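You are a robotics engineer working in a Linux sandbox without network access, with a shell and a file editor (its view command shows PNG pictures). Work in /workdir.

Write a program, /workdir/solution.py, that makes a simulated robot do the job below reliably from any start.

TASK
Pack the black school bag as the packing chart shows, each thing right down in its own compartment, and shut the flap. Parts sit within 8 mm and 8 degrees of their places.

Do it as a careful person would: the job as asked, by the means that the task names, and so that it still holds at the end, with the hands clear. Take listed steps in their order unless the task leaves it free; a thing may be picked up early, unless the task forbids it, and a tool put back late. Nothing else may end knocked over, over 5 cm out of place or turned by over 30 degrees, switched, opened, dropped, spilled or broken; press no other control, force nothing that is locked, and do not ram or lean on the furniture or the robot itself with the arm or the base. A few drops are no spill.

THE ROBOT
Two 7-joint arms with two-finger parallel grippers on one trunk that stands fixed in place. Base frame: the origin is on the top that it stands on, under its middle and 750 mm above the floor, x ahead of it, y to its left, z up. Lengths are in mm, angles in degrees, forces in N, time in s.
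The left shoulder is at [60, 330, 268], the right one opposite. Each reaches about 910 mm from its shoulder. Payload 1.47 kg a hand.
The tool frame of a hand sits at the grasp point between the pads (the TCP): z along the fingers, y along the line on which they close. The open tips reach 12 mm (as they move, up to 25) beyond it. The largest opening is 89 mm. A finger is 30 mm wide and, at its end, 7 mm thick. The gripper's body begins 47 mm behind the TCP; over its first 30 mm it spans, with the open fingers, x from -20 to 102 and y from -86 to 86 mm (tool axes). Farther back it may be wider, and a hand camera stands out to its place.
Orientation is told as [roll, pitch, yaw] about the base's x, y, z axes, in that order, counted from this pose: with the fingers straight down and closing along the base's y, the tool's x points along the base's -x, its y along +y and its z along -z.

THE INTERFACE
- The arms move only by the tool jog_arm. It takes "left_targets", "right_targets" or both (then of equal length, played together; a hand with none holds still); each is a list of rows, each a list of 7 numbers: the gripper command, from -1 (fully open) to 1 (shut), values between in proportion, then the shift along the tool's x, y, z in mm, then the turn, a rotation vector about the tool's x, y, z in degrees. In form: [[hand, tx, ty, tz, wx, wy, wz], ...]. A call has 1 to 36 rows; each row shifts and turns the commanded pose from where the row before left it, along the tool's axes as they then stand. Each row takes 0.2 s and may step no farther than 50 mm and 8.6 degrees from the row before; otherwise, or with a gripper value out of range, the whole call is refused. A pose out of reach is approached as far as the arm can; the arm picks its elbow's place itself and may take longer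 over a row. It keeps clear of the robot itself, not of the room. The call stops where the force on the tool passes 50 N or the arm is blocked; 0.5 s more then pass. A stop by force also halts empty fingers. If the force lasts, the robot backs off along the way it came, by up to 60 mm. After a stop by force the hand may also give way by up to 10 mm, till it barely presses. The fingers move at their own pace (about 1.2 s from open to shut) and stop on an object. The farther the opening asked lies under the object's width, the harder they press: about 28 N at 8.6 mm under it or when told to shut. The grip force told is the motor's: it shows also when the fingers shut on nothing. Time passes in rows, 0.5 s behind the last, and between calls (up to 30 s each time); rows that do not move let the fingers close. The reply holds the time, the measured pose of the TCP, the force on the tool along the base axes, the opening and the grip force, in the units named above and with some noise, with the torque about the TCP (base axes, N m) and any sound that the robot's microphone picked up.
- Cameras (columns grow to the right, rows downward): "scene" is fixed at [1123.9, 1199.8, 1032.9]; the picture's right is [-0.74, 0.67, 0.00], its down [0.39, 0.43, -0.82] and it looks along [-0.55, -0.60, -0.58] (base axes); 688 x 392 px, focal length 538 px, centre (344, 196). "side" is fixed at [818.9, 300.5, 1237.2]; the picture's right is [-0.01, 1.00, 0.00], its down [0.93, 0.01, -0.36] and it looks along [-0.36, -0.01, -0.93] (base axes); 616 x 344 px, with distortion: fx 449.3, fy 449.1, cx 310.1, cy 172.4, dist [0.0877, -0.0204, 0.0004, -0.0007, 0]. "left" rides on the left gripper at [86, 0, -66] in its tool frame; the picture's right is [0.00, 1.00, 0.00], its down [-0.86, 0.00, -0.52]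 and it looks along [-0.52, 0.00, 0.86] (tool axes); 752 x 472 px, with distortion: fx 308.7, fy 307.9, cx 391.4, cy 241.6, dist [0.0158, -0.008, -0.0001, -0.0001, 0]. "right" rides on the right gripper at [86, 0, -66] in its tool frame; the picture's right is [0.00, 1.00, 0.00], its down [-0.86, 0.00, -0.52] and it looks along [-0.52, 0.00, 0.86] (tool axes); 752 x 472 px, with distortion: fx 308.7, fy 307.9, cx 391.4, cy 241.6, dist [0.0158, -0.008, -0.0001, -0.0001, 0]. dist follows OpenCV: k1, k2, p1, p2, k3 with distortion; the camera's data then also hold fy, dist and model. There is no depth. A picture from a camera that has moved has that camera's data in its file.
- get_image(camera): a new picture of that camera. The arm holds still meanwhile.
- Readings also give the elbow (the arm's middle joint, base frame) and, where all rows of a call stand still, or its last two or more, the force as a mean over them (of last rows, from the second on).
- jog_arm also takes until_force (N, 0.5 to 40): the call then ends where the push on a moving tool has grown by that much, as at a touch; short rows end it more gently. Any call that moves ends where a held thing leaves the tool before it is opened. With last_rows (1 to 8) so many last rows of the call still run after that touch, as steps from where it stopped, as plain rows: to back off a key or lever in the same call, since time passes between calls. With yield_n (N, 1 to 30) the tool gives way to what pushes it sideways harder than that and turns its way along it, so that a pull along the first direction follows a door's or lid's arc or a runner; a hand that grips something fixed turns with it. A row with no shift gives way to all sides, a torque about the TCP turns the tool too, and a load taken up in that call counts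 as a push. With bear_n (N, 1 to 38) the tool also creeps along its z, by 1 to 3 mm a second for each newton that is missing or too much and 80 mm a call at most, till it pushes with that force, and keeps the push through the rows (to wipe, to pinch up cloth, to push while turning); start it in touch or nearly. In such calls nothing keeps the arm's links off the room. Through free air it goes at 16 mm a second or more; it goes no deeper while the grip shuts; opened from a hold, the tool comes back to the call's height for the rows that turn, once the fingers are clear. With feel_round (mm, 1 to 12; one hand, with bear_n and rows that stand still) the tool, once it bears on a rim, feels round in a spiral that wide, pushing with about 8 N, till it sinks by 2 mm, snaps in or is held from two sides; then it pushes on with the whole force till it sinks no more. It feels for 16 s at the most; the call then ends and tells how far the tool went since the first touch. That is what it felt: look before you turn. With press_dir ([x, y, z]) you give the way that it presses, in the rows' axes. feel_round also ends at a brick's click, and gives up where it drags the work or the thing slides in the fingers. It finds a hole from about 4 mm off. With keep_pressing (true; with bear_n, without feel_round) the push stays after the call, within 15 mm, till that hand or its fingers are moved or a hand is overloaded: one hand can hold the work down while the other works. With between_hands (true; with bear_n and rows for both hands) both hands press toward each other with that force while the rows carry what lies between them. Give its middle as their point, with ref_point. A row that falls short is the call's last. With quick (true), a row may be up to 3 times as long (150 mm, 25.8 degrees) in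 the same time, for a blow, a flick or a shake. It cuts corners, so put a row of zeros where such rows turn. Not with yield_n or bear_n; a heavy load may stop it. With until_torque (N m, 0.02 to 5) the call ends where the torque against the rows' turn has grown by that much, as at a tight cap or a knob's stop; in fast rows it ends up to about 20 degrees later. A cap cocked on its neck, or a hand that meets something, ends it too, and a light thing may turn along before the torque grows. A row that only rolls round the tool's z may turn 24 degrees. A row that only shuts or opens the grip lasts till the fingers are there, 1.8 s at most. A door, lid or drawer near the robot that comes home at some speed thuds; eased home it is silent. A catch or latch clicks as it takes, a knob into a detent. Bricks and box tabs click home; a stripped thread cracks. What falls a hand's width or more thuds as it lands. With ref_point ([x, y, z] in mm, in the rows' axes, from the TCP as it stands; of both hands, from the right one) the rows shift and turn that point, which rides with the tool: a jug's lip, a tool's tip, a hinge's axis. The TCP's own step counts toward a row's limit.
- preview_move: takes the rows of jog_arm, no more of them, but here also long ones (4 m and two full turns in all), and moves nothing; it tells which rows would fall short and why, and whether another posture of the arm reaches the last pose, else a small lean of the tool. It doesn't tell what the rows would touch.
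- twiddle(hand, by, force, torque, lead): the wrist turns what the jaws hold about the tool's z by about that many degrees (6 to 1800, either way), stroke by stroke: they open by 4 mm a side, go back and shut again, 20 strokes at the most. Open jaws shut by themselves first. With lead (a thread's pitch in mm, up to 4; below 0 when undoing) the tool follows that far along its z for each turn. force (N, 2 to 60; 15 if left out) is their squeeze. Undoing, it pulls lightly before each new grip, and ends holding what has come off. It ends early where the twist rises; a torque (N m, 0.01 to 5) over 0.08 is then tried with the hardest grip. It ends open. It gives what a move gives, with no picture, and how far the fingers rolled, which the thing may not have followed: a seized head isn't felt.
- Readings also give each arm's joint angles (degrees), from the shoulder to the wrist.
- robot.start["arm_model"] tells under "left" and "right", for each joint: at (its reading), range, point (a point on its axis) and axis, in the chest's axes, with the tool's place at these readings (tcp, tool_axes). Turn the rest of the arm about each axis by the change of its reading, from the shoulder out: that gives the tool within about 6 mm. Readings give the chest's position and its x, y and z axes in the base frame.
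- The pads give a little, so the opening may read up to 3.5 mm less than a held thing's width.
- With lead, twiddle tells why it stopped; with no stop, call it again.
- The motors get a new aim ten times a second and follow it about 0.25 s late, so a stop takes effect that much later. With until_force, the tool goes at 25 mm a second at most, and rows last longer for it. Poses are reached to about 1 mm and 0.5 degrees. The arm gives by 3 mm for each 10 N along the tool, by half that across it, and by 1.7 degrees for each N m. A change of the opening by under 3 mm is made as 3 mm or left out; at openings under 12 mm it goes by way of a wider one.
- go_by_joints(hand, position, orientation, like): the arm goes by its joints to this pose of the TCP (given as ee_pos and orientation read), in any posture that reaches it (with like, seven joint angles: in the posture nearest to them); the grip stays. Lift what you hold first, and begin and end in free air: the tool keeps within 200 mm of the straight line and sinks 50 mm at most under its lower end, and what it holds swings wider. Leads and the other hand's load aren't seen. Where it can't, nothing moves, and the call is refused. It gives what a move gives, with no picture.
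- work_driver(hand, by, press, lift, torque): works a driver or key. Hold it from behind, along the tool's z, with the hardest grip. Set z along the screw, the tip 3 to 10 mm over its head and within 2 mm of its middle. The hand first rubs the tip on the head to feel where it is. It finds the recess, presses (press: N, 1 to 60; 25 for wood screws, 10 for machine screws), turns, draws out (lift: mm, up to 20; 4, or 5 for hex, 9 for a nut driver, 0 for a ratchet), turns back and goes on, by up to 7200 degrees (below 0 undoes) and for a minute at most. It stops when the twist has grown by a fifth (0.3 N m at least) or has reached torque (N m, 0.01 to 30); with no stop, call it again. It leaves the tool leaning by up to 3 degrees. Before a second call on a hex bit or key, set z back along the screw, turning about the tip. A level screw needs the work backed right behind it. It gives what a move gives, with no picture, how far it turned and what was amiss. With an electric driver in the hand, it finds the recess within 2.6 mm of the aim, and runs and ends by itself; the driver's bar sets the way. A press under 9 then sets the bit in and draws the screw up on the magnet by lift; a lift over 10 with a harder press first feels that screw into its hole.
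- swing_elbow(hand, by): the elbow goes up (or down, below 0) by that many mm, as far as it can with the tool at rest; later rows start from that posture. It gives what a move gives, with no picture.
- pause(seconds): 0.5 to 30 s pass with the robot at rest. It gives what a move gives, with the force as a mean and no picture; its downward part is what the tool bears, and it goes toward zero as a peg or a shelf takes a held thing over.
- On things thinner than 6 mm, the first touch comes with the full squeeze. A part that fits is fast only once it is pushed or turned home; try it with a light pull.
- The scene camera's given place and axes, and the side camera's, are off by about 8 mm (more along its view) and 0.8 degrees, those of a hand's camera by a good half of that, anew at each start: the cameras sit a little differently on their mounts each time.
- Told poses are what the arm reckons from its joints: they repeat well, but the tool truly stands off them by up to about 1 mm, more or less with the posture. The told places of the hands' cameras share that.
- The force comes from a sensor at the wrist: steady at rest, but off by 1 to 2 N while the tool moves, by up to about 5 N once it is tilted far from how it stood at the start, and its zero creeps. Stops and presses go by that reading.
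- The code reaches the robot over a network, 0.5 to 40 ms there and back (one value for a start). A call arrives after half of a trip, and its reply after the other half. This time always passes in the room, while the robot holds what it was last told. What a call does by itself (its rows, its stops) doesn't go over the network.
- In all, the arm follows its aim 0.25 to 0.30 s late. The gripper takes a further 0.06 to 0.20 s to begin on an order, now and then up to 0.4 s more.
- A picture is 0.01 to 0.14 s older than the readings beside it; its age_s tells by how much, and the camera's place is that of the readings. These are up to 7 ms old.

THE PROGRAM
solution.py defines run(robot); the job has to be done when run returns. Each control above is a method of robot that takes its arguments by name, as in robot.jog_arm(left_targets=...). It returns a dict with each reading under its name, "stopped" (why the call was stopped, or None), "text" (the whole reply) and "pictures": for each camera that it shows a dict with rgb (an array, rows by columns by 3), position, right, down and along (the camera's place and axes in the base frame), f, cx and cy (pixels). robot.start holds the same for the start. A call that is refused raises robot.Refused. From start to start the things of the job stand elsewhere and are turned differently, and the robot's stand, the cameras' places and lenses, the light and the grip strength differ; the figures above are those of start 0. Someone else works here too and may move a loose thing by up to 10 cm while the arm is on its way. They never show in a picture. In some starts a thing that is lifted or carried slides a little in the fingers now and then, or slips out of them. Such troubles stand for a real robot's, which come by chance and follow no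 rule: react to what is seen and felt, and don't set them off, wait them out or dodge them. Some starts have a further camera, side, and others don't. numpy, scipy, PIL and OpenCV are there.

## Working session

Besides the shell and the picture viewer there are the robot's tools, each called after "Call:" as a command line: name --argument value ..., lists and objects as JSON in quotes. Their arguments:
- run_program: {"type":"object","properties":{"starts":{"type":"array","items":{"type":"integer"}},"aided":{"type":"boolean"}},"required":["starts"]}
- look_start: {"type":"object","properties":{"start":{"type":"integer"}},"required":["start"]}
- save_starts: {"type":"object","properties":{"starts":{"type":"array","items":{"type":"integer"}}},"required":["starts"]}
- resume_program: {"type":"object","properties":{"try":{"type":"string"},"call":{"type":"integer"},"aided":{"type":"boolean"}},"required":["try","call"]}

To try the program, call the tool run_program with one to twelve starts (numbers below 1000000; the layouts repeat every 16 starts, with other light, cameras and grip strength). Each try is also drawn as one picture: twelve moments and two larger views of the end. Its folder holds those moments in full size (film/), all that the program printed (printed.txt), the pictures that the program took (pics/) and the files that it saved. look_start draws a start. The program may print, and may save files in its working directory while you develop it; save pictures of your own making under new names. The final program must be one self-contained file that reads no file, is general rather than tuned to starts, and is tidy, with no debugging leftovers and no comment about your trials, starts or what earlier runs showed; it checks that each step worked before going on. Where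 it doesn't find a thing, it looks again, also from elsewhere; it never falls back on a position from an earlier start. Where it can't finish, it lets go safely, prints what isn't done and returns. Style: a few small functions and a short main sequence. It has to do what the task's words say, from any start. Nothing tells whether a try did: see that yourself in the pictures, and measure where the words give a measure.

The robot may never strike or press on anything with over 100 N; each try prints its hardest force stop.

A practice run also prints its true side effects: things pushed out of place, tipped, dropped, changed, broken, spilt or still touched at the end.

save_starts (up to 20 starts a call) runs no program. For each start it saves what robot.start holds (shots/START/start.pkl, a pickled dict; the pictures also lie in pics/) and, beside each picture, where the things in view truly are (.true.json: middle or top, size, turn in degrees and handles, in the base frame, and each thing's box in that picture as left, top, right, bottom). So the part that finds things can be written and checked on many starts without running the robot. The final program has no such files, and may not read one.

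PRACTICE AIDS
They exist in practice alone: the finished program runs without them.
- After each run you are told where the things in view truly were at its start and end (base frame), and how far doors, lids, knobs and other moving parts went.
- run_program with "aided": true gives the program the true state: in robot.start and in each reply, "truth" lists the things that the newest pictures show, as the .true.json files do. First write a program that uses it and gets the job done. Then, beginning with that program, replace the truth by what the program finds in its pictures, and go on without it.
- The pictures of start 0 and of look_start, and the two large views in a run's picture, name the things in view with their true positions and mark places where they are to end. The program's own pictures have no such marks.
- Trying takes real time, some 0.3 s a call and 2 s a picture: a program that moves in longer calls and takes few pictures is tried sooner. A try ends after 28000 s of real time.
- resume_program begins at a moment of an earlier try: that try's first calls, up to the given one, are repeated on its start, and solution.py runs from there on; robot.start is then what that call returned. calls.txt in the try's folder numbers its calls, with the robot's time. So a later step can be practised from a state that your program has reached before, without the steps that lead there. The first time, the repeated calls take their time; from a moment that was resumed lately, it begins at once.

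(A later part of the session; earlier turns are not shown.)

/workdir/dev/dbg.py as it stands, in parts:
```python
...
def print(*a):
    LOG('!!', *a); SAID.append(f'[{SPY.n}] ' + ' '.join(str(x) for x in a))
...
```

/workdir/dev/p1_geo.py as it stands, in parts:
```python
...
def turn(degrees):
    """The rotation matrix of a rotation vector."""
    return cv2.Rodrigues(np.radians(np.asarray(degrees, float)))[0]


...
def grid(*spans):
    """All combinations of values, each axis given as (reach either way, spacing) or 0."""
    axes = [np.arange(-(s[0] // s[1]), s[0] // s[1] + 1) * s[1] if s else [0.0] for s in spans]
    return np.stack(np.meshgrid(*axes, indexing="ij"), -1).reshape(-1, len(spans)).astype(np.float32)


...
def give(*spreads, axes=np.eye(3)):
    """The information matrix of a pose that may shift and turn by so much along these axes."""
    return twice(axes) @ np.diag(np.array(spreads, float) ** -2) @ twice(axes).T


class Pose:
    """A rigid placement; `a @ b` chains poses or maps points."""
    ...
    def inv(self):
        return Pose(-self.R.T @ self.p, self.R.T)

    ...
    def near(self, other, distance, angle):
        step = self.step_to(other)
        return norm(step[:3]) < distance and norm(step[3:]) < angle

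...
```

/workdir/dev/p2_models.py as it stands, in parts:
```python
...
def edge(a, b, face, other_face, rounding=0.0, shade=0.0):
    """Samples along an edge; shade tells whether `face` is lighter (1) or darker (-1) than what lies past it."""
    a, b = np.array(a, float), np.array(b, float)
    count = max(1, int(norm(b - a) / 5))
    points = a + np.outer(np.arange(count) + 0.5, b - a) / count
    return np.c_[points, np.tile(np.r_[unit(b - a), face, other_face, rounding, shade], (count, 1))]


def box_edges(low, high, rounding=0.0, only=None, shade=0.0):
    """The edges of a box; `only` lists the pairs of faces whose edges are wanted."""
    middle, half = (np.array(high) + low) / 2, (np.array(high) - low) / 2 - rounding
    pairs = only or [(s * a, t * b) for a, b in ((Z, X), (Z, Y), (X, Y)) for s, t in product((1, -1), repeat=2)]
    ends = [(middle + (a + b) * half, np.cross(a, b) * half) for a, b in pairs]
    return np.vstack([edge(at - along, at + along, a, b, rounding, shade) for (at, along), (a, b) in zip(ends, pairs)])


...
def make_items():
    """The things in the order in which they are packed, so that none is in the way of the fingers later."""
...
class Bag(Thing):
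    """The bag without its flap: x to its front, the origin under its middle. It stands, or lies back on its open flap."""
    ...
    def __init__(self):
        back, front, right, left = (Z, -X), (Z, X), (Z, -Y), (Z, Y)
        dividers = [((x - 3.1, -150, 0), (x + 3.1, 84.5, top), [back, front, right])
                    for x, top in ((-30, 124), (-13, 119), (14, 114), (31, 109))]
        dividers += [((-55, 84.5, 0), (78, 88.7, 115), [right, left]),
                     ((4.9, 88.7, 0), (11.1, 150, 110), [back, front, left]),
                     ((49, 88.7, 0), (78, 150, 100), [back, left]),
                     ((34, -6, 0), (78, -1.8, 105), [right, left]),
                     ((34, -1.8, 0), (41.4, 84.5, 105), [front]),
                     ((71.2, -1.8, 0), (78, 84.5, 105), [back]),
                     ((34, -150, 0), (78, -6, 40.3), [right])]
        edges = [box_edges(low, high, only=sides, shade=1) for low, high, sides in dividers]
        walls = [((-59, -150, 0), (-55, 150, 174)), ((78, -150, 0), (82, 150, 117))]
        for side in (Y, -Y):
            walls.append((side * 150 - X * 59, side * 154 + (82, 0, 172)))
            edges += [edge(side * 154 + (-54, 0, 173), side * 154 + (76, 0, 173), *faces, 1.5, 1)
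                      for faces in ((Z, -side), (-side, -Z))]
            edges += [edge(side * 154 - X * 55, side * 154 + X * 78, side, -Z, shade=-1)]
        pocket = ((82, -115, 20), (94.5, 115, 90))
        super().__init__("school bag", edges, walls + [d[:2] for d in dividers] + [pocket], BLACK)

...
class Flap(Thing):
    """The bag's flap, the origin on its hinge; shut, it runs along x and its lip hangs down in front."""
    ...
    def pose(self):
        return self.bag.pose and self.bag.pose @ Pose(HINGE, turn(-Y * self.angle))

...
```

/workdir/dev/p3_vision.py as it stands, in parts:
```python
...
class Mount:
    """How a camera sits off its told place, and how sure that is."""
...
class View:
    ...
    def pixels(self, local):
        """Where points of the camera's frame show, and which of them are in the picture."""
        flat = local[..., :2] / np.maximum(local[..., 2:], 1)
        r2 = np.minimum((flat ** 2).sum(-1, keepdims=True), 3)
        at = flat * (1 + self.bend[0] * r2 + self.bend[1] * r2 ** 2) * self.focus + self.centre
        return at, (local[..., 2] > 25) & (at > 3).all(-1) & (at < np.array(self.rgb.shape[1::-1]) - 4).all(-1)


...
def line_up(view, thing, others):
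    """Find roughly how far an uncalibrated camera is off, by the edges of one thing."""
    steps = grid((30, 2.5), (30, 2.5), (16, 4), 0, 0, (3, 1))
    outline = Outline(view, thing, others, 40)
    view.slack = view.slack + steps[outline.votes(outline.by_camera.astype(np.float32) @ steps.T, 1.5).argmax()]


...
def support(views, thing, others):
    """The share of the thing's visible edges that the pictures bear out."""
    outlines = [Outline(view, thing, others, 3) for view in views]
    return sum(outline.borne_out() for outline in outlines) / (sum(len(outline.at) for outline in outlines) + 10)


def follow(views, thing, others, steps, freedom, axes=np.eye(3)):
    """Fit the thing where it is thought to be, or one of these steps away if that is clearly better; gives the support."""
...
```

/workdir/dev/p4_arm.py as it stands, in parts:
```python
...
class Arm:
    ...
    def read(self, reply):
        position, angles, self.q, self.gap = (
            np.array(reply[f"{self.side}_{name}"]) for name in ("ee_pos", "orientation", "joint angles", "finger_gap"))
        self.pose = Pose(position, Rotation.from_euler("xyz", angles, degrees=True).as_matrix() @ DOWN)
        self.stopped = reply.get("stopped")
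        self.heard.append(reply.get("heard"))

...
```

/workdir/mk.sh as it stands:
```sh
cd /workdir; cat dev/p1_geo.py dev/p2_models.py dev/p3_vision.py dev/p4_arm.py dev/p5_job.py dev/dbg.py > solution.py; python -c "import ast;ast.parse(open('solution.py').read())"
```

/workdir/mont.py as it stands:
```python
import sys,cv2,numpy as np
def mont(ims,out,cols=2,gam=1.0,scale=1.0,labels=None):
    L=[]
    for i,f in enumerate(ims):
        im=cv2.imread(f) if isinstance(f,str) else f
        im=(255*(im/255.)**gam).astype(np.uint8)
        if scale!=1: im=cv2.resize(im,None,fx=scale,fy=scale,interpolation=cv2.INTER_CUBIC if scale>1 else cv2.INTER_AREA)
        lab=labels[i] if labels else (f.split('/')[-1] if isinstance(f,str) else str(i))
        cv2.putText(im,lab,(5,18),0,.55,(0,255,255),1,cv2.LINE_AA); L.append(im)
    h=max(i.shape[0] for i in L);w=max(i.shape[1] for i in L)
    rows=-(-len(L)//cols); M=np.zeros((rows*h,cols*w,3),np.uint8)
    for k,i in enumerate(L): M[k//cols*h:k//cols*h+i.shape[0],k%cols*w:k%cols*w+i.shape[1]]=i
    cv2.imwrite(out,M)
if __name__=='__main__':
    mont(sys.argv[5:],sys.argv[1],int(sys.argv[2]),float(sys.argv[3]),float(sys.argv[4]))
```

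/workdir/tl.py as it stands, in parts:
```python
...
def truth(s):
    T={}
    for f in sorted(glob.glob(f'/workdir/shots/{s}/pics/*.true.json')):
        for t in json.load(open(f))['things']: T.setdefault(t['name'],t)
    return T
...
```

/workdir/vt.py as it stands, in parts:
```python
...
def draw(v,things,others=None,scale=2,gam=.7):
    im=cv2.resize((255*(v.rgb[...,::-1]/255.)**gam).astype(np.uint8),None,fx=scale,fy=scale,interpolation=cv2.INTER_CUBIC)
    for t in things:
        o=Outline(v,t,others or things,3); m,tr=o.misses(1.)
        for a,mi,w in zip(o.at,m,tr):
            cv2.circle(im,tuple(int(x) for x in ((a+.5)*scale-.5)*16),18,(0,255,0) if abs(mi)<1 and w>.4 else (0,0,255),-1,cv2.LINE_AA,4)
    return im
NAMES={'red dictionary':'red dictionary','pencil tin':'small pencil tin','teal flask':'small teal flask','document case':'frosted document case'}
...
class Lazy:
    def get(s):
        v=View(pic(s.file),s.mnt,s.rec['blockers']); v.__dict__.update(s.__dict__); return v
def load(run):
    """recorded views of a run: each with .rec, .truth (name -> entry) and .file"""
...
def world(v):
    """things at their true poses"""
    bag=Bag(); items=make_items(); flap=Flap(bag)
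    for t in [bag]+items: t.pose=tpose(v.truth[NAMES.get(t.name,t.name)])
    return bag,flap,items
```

View /tmp/m.png

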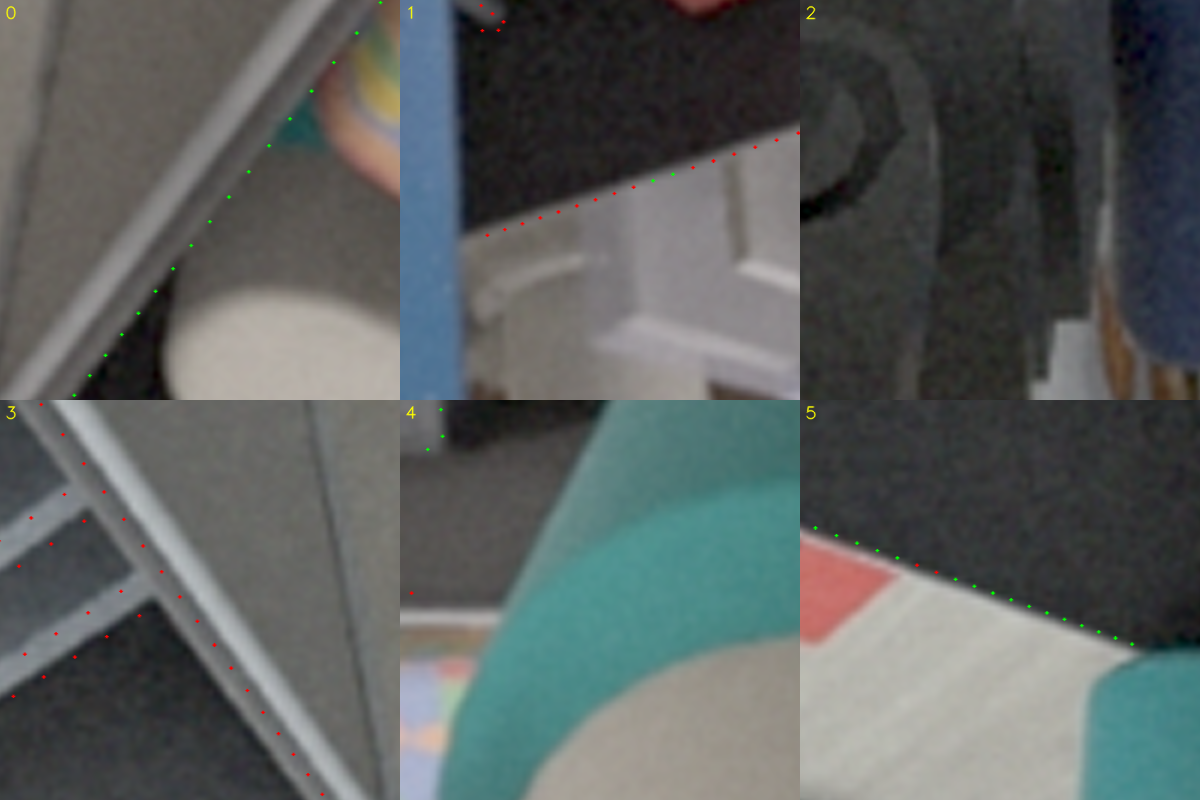

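```bash
cd /workdir && cat > /tmp/c.py <<'E'
exec(open('/workdir/vt.py').read())
A={a.rec['call']:a for a in load('015_start9')}; ims=[]
for call in (300,301):
    v=A[call].get(); bag,flap,items=world(A[call]); bag.pose=Pose((332.3,223.3,0),turn(Z*-5.3)); al=[bag,flap]+items
    im=draw(v,[bag,flap],al,2,.5); ims.append(im[:700,100:1400])
mont(ims,'/tmp/m.png',1)
E
OMP_NUM_THREADS=1 timeout 100 python /tmp/c.py
```

```text
(no output)
```

View /tmp/m.png

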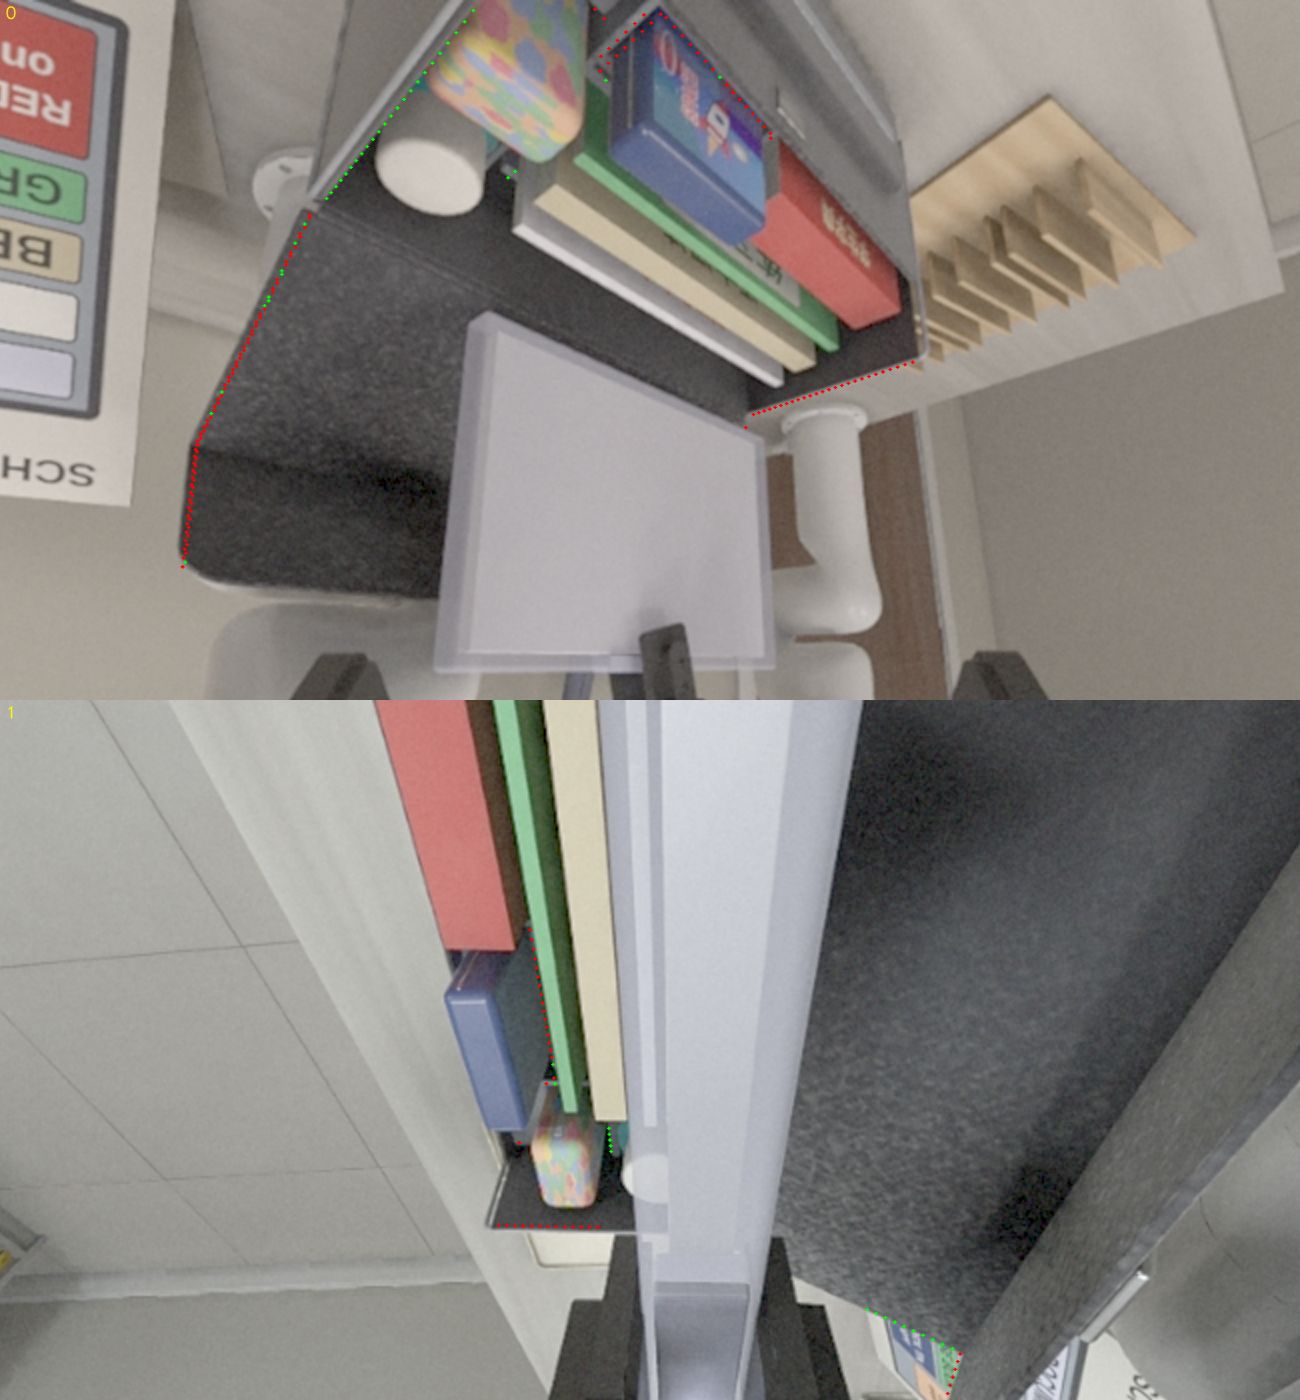

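```bash
cd /workdir && python - <<'E'
p='dev/p2_models.py'; s=open(p).read()
a=s.index("        dividers = [((x - 3.1"); b=s.index("        pocket = ((82")
new='''        dividers = [((x - 3, -150, 0), (x + 3, 84.8, top), [back, front, right])
                    for x, top in ((-30.2, 123), (-13.2, 118), (13.8, 113), (30.8, 108))]
        dividers += [((-55, 84.8, 0), (78, 88.8, 114.4), [right, left]),
                     ((4.8, 88.8, 0), (10.8, 150, 109), [back, front, left]),
                     ((49, 88.8, 0), (78, 150, 99.2), [back, left]),
                     ((34, -6, 0), (78, -2, 104), [right, left]),
                     ((34, -2, 0), (41.3, 84.8, 104), [front]),
                     ((71.2, -2, 0), (78, 84.8, 104), [back]),
                     ((34, -150, 0), (78, -6, 40), [right])]
        edges = [box_edges(low, high, only=sides, shade=1) for low, high, sides in dividers]
        walls = [((-59, -150, 0), (-55, 150, 174)), ((78, -150, 0), (82, 150, 117))]
        edges += [box_edges(*walls[1], only=[back, front])]
        for side in (Y, -Y):
            walls.append((side * 150 - X * 59, side * 154 + (82, 0, 172)))
            edges += [edge(side * 150 + (-54, 0, 172), side * 150 + (76, 0, 172), Z, -side),
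                      edge(side * 154 + (-54, 0, 172), side * 154 + (76, 0, 172), Z, side),
                      edge(side * 150 + (82, 0, 120), side * 150 + (82, 0, 168), X, -side),
                      edge(side * 154 - X * 55, side * 154 + X * 78, side, -Z, shade=-1)]
            edges += [edge(side * 155.5 + (-54, 0, 171), side * 155.5 + (76, 0, 171), *faces, 2, 1)
                      for faces in ((Z, -side), (side, -Z))]
'''
open(p,'w').write(s[:a]+new+s[b:])
E
export OMP_NUM_THREADS=1; timeout 400 python ba.py /tmp/ba1.pkl 015_start0 015_start4 015_start9 014_start0 014_start3 014_start8 014_start9 >/dev/null; timeout 100 python ba2.py 2>/dev/null | sed -E 's/ +/ /g; s/nan/-/g'
```

```text
[-33.2 0. 123. ] [ 0 0 1 -1 0 0] n 10996 inl 0.97 [0. - 0.1]
[-27.2 0. 123. ] [0 0 1 1 0 0] n 10523 inl 0.92 [ 0. - -0.5]
[ 0. -150. 123.] [ 0 0 1 0 -1 0] n 152 inl 0.80 [- 0.1 0.8]
[-16.2 0. 118. ] [ 0 0 1 -1 0 0] n 9667 inl 0.97 [-0.1 - -0.1]
[-10.2 0. 118. ] [0 0 1 1 0 0] n 10080 inl 0.87 [-0. - -0.3]
[ 0. -150. 118.] [ 0 0 1 0 -1 0] n 151 inl 0.86 [- 0.1 0.9]
[ 10.8 0. 113. ] [ 0 0 1 -1 0 0] n 8260 inl 0.97 [-0.3 - -0.4]
[ 16.8 0. 113. ] [0 0 1 1 0 0] n 8577 inl 0.87 [0.1 - 0.1]
[ 0. -150. 113.] [ 0 0 1 0 -1 0] n 125 inl 0.83 [- 0. 0.8]
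[ 27.8 0. 108. ] [ 0 0 1 -1 0 0] n 5797 inl 0.96 [-0.2 - -0.5]
[ 33.8 0. 108. ] [0 0 1 1 0 0] n 6401 inl 0.90 [-0.2 - -0.3]
[ 0. -150. 108.] [ 0 0 1 0 -1 0] n 91 inl 0.86 [- 0.1 0.9]
[ 0. 84.8 114.4] [ 0 0 1 0 -1 0] n 4530 inl 0.87 [ - 0.2 -0.6]
[ 0. 88.8 114.4] [0 0 1 0 1 0] n 4686 inl 0.92 [ - 0.3 -0.1]
[ 4.8 0. 109. ] [ 0 0 1 -1 0 0] n 1472 inl 0.93 [-0.3 - -0.3]
[ 10.8 0. 109. ] [0 0 1 1 0 0] n 1383 inl 0.81 [ 0.1 - -0.4]
[ 0. 150. 109.] [0 0 1 0 1 0] n 100 inl 0.77 [- 0.2 0.2]
[49. 0. 99.2] [ 0 0 1 -1 0 0] n 1610 inl 0.89 [-0.2 - -0.7]
[ 0. 150. 99.2] [0 0 1 0 1 0] n 669 inl 0.81 [ - -0.2 0.7]
[ 0. -6. 104.] [ 0 0 1 0 -1 0] n 1047 inl 0.82 [- 0.1 0.2]
[ 0. -2. 104.] [0 0 1 0 1 0] n 1173 inl 0.75 [- 0.1 0.1]
[ 41.3 0. 104. ] [0 0 1 1 0 0] n 3259 inl 0.77 [-0.1 - -0.6]
[ 71.2 0. 104. ] [ 0 0 1 -1 0 0] n 4235 inl 0.95 [-0.1 - -0.3]
[ 0. -150. 40.] [ 0 0 1 0 -1 0] n 417 inl 0.80 [ - -0.3 0.4]
[ 78. 0. 117.] [ 0 0 1 -1 0 0] n 13068 inl 0.56 [0.9 - 0.7]
[ 82. 0. 117.] [0 0 1 1 0 0] n 15113 inl 0.45 [ 0. - -1.1]
[ 0. 150. 172.] [ 0 0 1 0 -1 0] n 6731 inl 0.63 [- 1.2 1.4]
[ 0. 154. 172.] [0 0 1 0 1 0] n 6596 inl 0.89 [- 0.1 0.2]
[ 82. 150. 0.] [ 1 0 0 0 -1 0] n 1456 inl 0.55 [0.3 1.4 -]
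[ 0. 154. 0.] [ 0 1 0 0 0 -1] n 338 inl 0.95 [ - 0.7 -0.1]
[ 0. 155.5 171. ] [ 0 0 1 0 -1 0] n 3055 inl 0.97 [ - 0.2 -0.3]
[ 0. 155.5 171. ] [ 0 1 0 0 0 -1] n 2938 inl 0.90 [ - -1. 0.9]
[ 0. -150. 172.] [0 0 1 0 1 0] n 6491 inl 0.62 [ - -0.7 1.6]
[ 0. -154. 172.] [ 0 0 1 0 -1 0] n 6427 inl 0.91 [- 0.5 0.1]
[ 82. -150. 0.] [1 0 0 0 1 0] n 2067 inl 0.44 [ 0.5 -1.5 -]
[ 0. -154. 0.] [ 0 -1 0 0 0 -1] n 0 inl - [- - -]
[ 0. -155.5 171. ] [0 0 1 0 1 0] n 1521 inl 0.83 [- 0.2 -]
[ 0. -155.5 171. ] [ 0 -1 0 0 0 -1] n 1447 inl 0.70 [- 1.8 -]
slack rms [0.11, 0.08, 0.05, 0.02, 0.03, 0.02]
```

```bash
cd /workdir && cat > rp.py <<'E'
# replay calibration and bag tracking on recorded pictures
src=open('/workdir/vt.py').read(); exec(src)
mode=sys.argv[1]; allrel=[]; allbag=[]
for run in sys.argv[2:]:
    A=load(run); M={s:Mount() for s in ('left','right')}
    for a in A: a.mnt=M[a.rec['side']]
    bag=Bag(); flap=Flap(bag); items=make_items(); al=[bag,flap]+items
    C=[a for a in A if 'calibrate' in a.rec['stack']]; bag.pose=Pose(*C[0].rec['poses']['school bag']); V=[]
    for a in C: V.append(a.get()); line_up(V[-1],bag,al)
    fit(V,{bag:bag.freedom},al,calibrate=True); s0=support(V,bag,al); e0=bag.pose.p[:2]-C[-1].truth['school bag']['centre'][:2]
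    R=[a for a in A if ('regard' in a.rec['stack'] and 'stand_up' not in a.rec['stack']) or 'seated' in a.rec['stack']]; rel=[]; be=[]; sup=[]
    for a,b in zip(R[::2],R[1::2]):
        V=[a.get(),b.get()]
        for t in items: t.pose=Pose(*b.rec['poses'][t.name]) if t.name in b.rec['poses'] else None
        stood=bag.pose; tool=Pose(*b.rec['tool'])
        if 'regard' in a.rec['stack']:
            item=min((t for t in items if t.pose),key=lambda t:norm(t.pose.p-tool.p)); axes=tool.R; sliding=give(3,.5,3,.3,2,.3,axes=axes)
            follow(V,item,al,grid((24,2),0,(20,2),0,(15,1.5),0),sliding,axes)
        sup.append(follow(V,bag,al,grid((30,2),(30,2),0,0,0,(6,1)),bag.unmoved))
        if 'anchor' in mode and bag.pose.near(stood,1.5,.5): bag.pose=stood
        if 'regard' in a.rec['stack']:
            fit(V,{item:sliding,bag:bag.unmoved*(400 if 'anchor' in mode else 1)},al,spreads=(1,1))
            eb=bag.pose.p[:2]-b.truth['school bag']['centre'][:2]; ei=item.pose.p[:2]-b.truth[NAMES.get(item.name,item.name)]['centre'][:2]
            rel.append(ei-eb); be.append(eb)
    rel,be=np.array(rel),np.array(be); allrel+=list(rel); allbag+=list(be)
    np.set_printoptions(precision=1); print(run,'cal %.2f'%s0,e0,'bag max',abs(be).max(0),'last',be[-1],'rel max',abs(rel).max(0),'sup min %.2f'%min(sup),flush=True)
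np.set_printoptions(precision=2); print(mode,'rel rms',(np.array(allrel)**2).mean(0)**.5,'bag rms',(np.array(allbag)**2).mean(0)**.5)
E
python - <<'E'
p='/workdir/dev/p2_models.py'; s=open(p).read()
a=s.index("        edges += [box_edges(*walls[1]"); b=s.index("        pocket = ((82")
new='''        for side in (Y, -Y):
            walls.append((side * 150 - X * 59, side * 154 + (82, 0, 172)))
            edges += [edge(side * 154 + (-54, 0, 172), side * 154 + (76, 0, 172), Z, side),
                      edge(side * 154.5 - X * 55, side * 154.5 + X * 78, side, -Z, shade=-1)]
            edges += [edge(side * 154.8 + (-54, 0, 171.3), side * 154.8 + (76, 0, 171.3), *faces, 1.4, 1)
                      for faces in ((Z, -side), (side, -Z))]
'''
s=s[:a]+new+s[b:]
s=s.replace("((-30.2, 123), (-13.2, 118), (13.8, 113), (30.8, 108))","((-30.2, 122.8), (-13.2, 117.8), (13.7, 112.8), (30.7, 107.7))").replace("84.8","85").replace("88.8","89").replace("114.4","114").replace("99.2","99").replace("(4.8, 89","(4.7, 89").replace("71.2","71.1").replace("41.3, 85, 104","41.2, 85, 103.6").replace("(78, 85, 104)","(78, 85, 103.6)")
open(p,'w').write(s)
E
export OMP_NUM_THREADS=1; R="015_start0 015_start4 015_start5 015_start9 014_start0 014_start3 014_start8 014_start9"; (timeout 400 python rp.py anchor $R > /tmp/r1.txt 2>&1 &) ; timeout 400 python rp.py plain $R; sleep 5; cat /tmp/r1.txt
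```

```text
015_start0 cal 0.91 [-0.7 -0.2] bag max [1.2 0.4] last [-0.2  0. ] rel max [1.1 1.3] sup min 0.69
015_start4 cal 0.95 [ 0.8 -0.5] bag max [2.8 2. ] last [ 2.7 -1. ] rel max [3.1 2.3] sup min 0.68
015_start5 cal 0.96 [0.4 0.4] bag max [3.7 1.2] last [-2.3 -0.8] rel max [4.6 1.5] sup min 0.63
015_start9 cal 0.96 [0.5 0.9] bag max [1.6 1.9] last [0.4 1.6] rel max [2.6 1.7] sup min 0.64
014_start0 cal 0.91 [-0.6 -0.3] bag max [1.1 0.3] last [-0.4 -0.2] rel max [0.6 1.4] sup min 0.82
014_start3 cal 0.96 [-0.6 -0.9] bag max [1.2 0.8] last [-0.4 -0.5] rel max [0.9 1.2] sup min 0.79
014_start8 cal 0.95 [ 1.1 -0.2] bag max [1.9 0.7] last [ 0.7 -0.1] rel max [1.6 1.8] sup min 0.55
014_start9 cal 0.97 [0.4 1.1] bag max [1.  1.5] last [0.3 1.4] rel max [1.3 1.4] sup min 0.75
plain rel rms [1.08 0.83] bag rms [1.07 0.86]
015_start0 cal 0.91 [-0.7 -0.2] bag max [0.7 0.2] last [-0.7 -0.2] rel max [1.4 1.3] sup min 0.81
015_start4 cal 0.95 [ 0.8 -0.5] bag max [2.3 0.9] last [ 2.3 -0.9] rel max [2.9 3. ] sup min 0.65
015_start5 cal 0.96 [0.4 0.4] bag max [2.5 0.7] last [-2.5 -0.7] rel max [3.5 1.4] sup min 0.63
015_start9 cal 0.96 [0.5 0.9] bag max [0.5 1. ] last [0.5 1. ] rel max [1.1 1.8] sup min 0.77
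014_start0 cal 0.91 [-0.6 -0.3] bag max [0.6 0.3] last [-0.6 -0.3] rel max [0.8 1.3] sup min 0.82
014_start3 cal 0.96 [-0.6 -0.9] bag max [0.6 0.9] last [-0.5 -0.8] rel max [1.  1.3] sup min 0.81
014_start8 cal 0.95 [ 1.1 -0.2] bag max [1.1 0.2] last [ 1.1 -0.1] rel max [1.5 1.6] sup min 0.57
014_start9 cal 0.97 [0.4 1.1] bag max [0.4 1.1] last [0.4 1.1] rel max [1.  1.2] sup min 0.79
anchor rel rms [0.91 0.85] bag rms [0.87 0.69]
```

```bash
cd /workdir && python - <<'E'
p='/workdir/dev/p2_models.py'; s=open(p).read()
s=s.replace("""        walls = [((-59, -150, 0), (-55, 150, 174)), ((78, -150, 0), (82, 150, 117))]
""","""        walls = [((-59, -150, 0), (-55, 150, 174)), ((79, -150, 0), (82, 150, 116))]
        edges += [box_edges(*walls[1], only=[back])]
""")
s=s.replace("""                      for faces in ((Z, -side), (side, -Z))]
""","""                      for faces in ((Z, -side), (side, -Z))]
            edges += [edge(side * 154.5 + (82.5, 0, 10), side * 154.5 + (82.5, 0, 165), *faces, 1.4, 1)
                      for faces in ((X, -side), (side, -X))]
""")
open(p,'w').write(s)
E
export OMP_NUM_THREADS=1; R="015_start0 015_start4 015_start5 015_start9 014_start0 014_start3 014_start8 014_start9"; (timeout 400 python rp.py anchor $R > /tmp/r1.txt 2>&1 &) ;timeout 400 python ba.py /tmp/ba1.pkl 015_start0 015_start4 015_start9 014_start0 014_start3 014_start8 014_start9 >/dev/null; timeout 100 python ba2.py 2>/dev/null | sed -E 's/ +/ /g; s/nan/-/g' | tail -15; cat /tmp/r1.txt
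```

```text
[ 0. -150. 40.] [ 0 0 1 0 -1 0] n 417 inl 0.80 [ - -0.2 0.5]
[ 79. 0. 116.] [ 0 0 1 -1 0 0] n 13315 inl 0.53 [0.2 - 1.9]
[ 0. 154. 172.] [0 0 1 0 1 0] n 6614 inl 0.92 [- 0.2 0.2]
[ 0. 154.5 0. ] [ 0 1 0 0 0 -1] n 338 inl 0.95 [ - 0.2 -0.2]
[ 0. 154.8 171.3] [ 0 0 1 0 -1 0] n 3056 inl 0.95 [ - 0.5 -0.4]
[ 0. 154.8 171.3] [ 0 1 0 0 0 -1] n 2984 inl 0.98 [- 0.3 0.1]
[ 82.5 154.5 0. ] [ 1 0 0 0 -1 0] n 1088 inl 0.18 [-2.3 - -]
[ 82.5 154.5 0. ] [ 0 1 0 -1 0 0] n 14 inl 0.00 [- - -]
[ 0. -154. 172.] [ 0 0 1 0 -1 0] n 6403 inl 0.91 [- 0.5 0.2]
[ 0. -154.5 0. ] [ 0 -1 0 0 0 -1] n 0 inl - [- - -]
[ 0. -154.8 171.3] [0 0 1 0 1 0] n 1521 inl 0.83 [- 0.1 -]
[ 0. -154.8 171.3] [ 0 -1 0 0 0 -1] n 1463 inl 0.83 [- 0.7 -]
[ 82.5 -154.5 0. ] [1 0 0 0 1 0] n 1351 inl 0.11 [0.7 - -]
[ 82.5 -154.5 0. ] [ 0 -1 0 -1 0 0] n 11 inl 0.16 [- - -]
slack rms [0.11, 0.08, 0.05, 0.02, 0.03, 0.02]
015_start0 cal 0.83 [-0.7 -0.2] bag max [0.7 0.2] last [-0.7 -0.2] rel max [1.5 1.1] sup min 0.74
015_start4 cal 0.91 [ 0.8 -0.5] bag max [2.5 0.5] last [-2.5 -0.1] rel max [3.2 3. ] sup min 0.51
015_start5 cal 0.89 [0.4 0.4] bag max [1.7 0.5] last [-1.7 -0.5] rel max [2.7 1.3] sup min 0.54
```

```bash
cd /workdir && cat > /tmp/c.py <<'E'
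exec(open('/workdir/vt.py').read())
ims=[]
for run,calls in (('015_start4',(0,-4)),):
  A=[a for a in load(run) if 'regard' in a.rec['stack']]
  for a,pts in ((A[-2],[(80,-150,130),(80,-60,117),(80,60,117)]),(A[0],[(80,150,130),(80,60,117),(80,-60,117)])):
    v=a.get(); bag,flap,items=world(a); al=[bag,flap]+items; fit([v],{bag:bag.unmoved},al)
    for p in pts:
      c=(4*v.pixels(v.pose.inv()@(bag.pose@p))[0]).astype(int)
      im=draw(v,[bag],al,4,.5); x,yy=np.clip(c-200,0,np.array(im.shape[1::-1])-400); ims.append(im[yy:yy+400,x:x+400])
mont(ims,'/tmp/m.png',3)
E
OMP_NUM_THREADS=1 timeout 100 python /tmp/c.py
```

```text
(no output)
```

View /tmp/m.png

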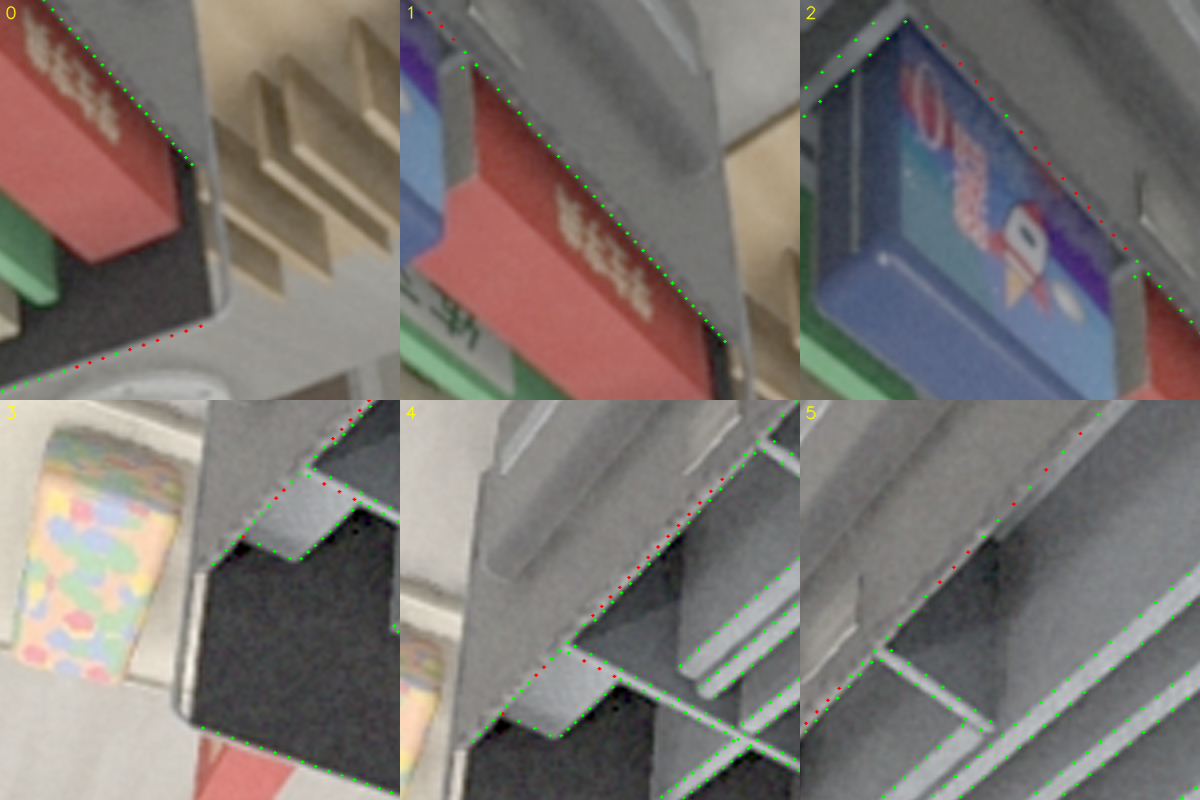

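```bash
cd /workdir && python - <<'E'
p='/workdir/dev/p2_models.py'; s=open(p).read()
s=s.replace("""        edges += [box_edges(*walls[1], only=[back])]
""","")
s=s.replace("""            edges += [edge(side * 154.5 + (82.5, 0, 10), side * 154.5 + (82.5, 0, 165), *faces, 1.4, 1)
                      for faces in ((X, -side), (side, -X))]
""","""            edges += [edge(side * 151 + (x, 0, z), side * 151 + (x, 0, z + 24), X, -side, shade=-1) for x, z in ((77, 120), (76, 144))]
""").replace("side * 154.8 + (-54, 0, 171.3), side * 154.8 + (76, 0, 171.3)","side * 154.8 + (-54, 0, 171.2), side * 154.8 + (72, 0, 171.2)").replace("side * 154 + (76, 0, 172)","side * 154 + (72, 0, 172)")
s=s.replace("walls.append((side * 150 - X * 59, side * 154 + (82, 0, 172)))","walls.append((side * 151 - X * 59, side * 154 + (82, 0, 172)))")
open(p,'w').write(s)
E
export OMP_NUM_THREADS=1; timeout 400 python ba.py /tmp/ba1.pkl 015_start0 015_start4 015_start9 014_start3 014_start8 >/dev/null; timeout 100 python ba2.py 2>/dev/null | sed -E 's/ +/ /g; s/nan/-/g' | tail -13 | grep -E '^\[ ?7'
```

```text
[ 77. 151. 0.] [ 1 0 0 0 -1 0] n 497 inl 0.19 [0.2 - -]
[ 76. 151. 0.] [ 1 0 0 0 -1 0] n 488 inl 0.26 [0.6 - -]
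[ 77. -151. 0.] [1 0 0 0 1 0] n 618 inl 0.31 [0.5 - -]
[ 76. -151. 0.] [1 0 0 0 1 0] n 636 inl 0.33 [1.3 0.1 -]
```

```bash
cd /workdir && cat > /tmp/c.py <<'E'
exec(open('/workdir/vt.py').read())
ims=[]
for run in ('015_start4','015_start9'):
  A=[a for a in load(run) if 'regard' in a.rec['stack']]
  for a,pts in ((A[-2],[(80,-150,145)]),(A[0],[(80,150,145)])):
    v=a.get(); bag,flap,items=world(a); al=[bag,flap]+items; fit([v],{bag:bag.unmoved},al)
    for p in pts:
      c=(6*v.pixels(v.pose.inv()@(bag.pose@p))[0]).astype(int)
      im=draw(v,[bag],al,6,.5); x,yy=np.clip(c-160,0,np.array(im.shape[1::-1])-320); ims.append(im[yy:yy+320,x:x+320])
mont(ims,'/tmp/m.png',4)
E
OMP_NUM_THREADS=1 timeout 100 python /tmp/c.py
```

```text
(no output)
```

View /tmp/m.png

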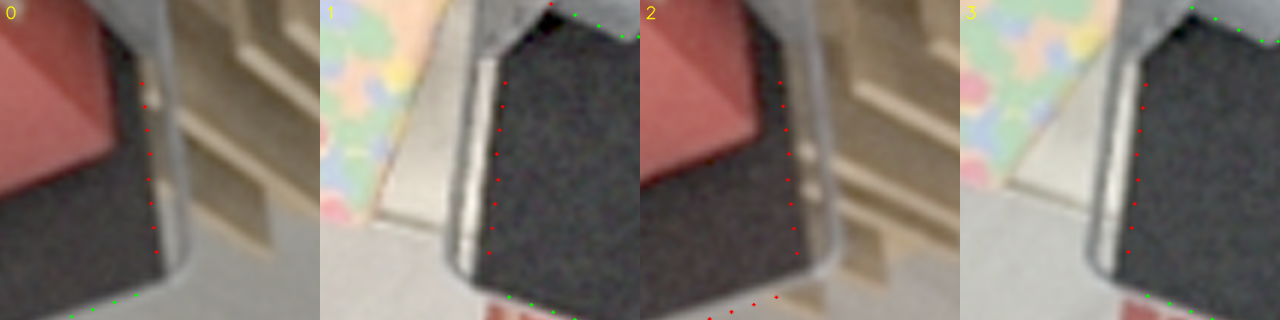

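```bash
cd /workdir && python - <<'E'
p='/workdir/dev/p2_models.py'; s=open(p).read()
s=s.replace("""            edges += [edge(side * 151 + (x, 0, z), side * 151 + (x, 0, z + 24), X, -side, shade=-1) for x, z in ((77, 120), (76, 144))]
""","")
s=s.replace("""                      edge(side * 154.5 - X * 55""","""                      edge(side * 154 + (78, 0, 118), side * 154 + (78, 0, 170), X, side, shade=-1),
                      edge(side * 154.5 - X * 55""").replace("side * 154 + (82, 0, 172)))","side * 154 + (78, 0, 172)))")
open(p,'w').write(s)
E
export OMP_NUM_THREADS=1; R="015_start0 015_start4 015_start5 015_start9 014_start0 014_start3 014_start8 014_start9"; sed -i 's/near(stood,1.5,.5)/near(stood,2.5,.8)/' rp.py; (timeout 400 python rp.py anchor $R > /tmp/r1.txt 2>&1 &) ; timeout 400 python ba.py /tmp/ba1.pkl 015_start0 015_start4 015_start9 014_start3 014_start8 >/dev/null; timeout 100 python ba2.py 2>/dev/null | sed -E 's/ +/ /g; s/nan/-/g' | tail -13 | grep -E '^\[ ?7'; timeout 400 python rp.py plain $R; cat /tmp/r1.txt
```

```text
[ 71.1 0. 103.6] [ 0 0 1 -1 0 0] n 3086 inl 0.96 [0.2 - 0.1]
[ 78. 154. 0.] [1 0 0 0 1 0] n 680 inl 0.90 [-0.1 0.2 -]
[ 78. -154. 0.] [ 1 0 0 0 -1 0] n 900 inl 0.96 [-0.2 - -]
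015_start0 cal 0.91 [-0.7 -0.2] bag max [1.2 0.4] last [-0.2 -0. ] rel max [1.1 1.3] sup min 0.69
015_start4 cal 0.95 [ 0.8 -0.5] bag max [2.9 2. ] last [ 2.8 -1.1] rel max [3.2 2.5] sup min 0.58
015_start5 cal 0.96 [0.4 0.4] bag max [3.7 1.2] last [-2.2 -0.7] rel max [4.6 1.5] sup min 0.67
015_start9 cal 0.96 [0.5 0.9] bag max [1.2 1.8] last [0.3 1.6] rel max [2.2 1.7] sup min 0.69
014_start0 cal 0.91 [-0.6 -0.3] bag max [1.1 0.3] last [-0.5 -0.2] rel max [0.7 1.4] sup min 0.82
014_start3 cal 0.96 [-0.5 -0.9] bag max [1.2 0.8] last [-0.4 -0.5] rel max [1.  1.3] sup min 0.80
014_start8 cal 0.95 [ 1.1 -0.2] bag max [1.8 0.7] last [0.2 0. ] rel max [1.5 1.8] sup min 0.57
014_start9 cal 0.97 [0.4 1.1] bag max [0.9 1.5] last [0.2 1.4] rel max [1.3 1.4] sup min 0.79
plain rel rms [1.12 0.88] bag rms [1.11 0.88]
015_start0 cal 0.91 [-0.7 -0.2] bag max [0.7 0.2] last [-0.7 -0.2] rel max [1.5 1.3] sup min 0.69
015_start4 cal 0.95 [ 0.8 -0.5] bag max [0.8 0.5] last [ 0.8 -0.5] rel max [3. 3.] sup min 0.59
015_start5 cal 0.96 [0.4 0.4] bag max [2.5 0.7] last [-2.5 -0.7] rel max [3.5 1.4] sup min 0.62
015_start9 cal 0.96 [0.5 0.9] bag max [0.5 1. ] last [0.5 1. ] rel max [1.1 1.6] sup min 0.78
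014_start0 cal 0.91 [-0.6 -0.3] bag max [0.6 0.3] last [-0.6 -0.3] rel max [0.8 1.3] sup min 0.81
014_start3 cal 0.96 [-0.5 -0.9] bag max [0.6 0.9] last [-0.5 -0.8] rel max [1.1 1.3] sup min 0.82
014_start8 cal 0.95 [ 1.1 -0.2] bag max [1.1 0.2] last [ 1.1 -0.1] rel max [1.5 1.6] sup min 0.57
014_start9 cal 0.97 [0.4 1.1] bag max [0.4 1.1] last [0.4 1.1] rel max [1.  1.2] sup min 0.82
anchor rel rms [0.87 0.82] bag rms [0.79 0.68]
```

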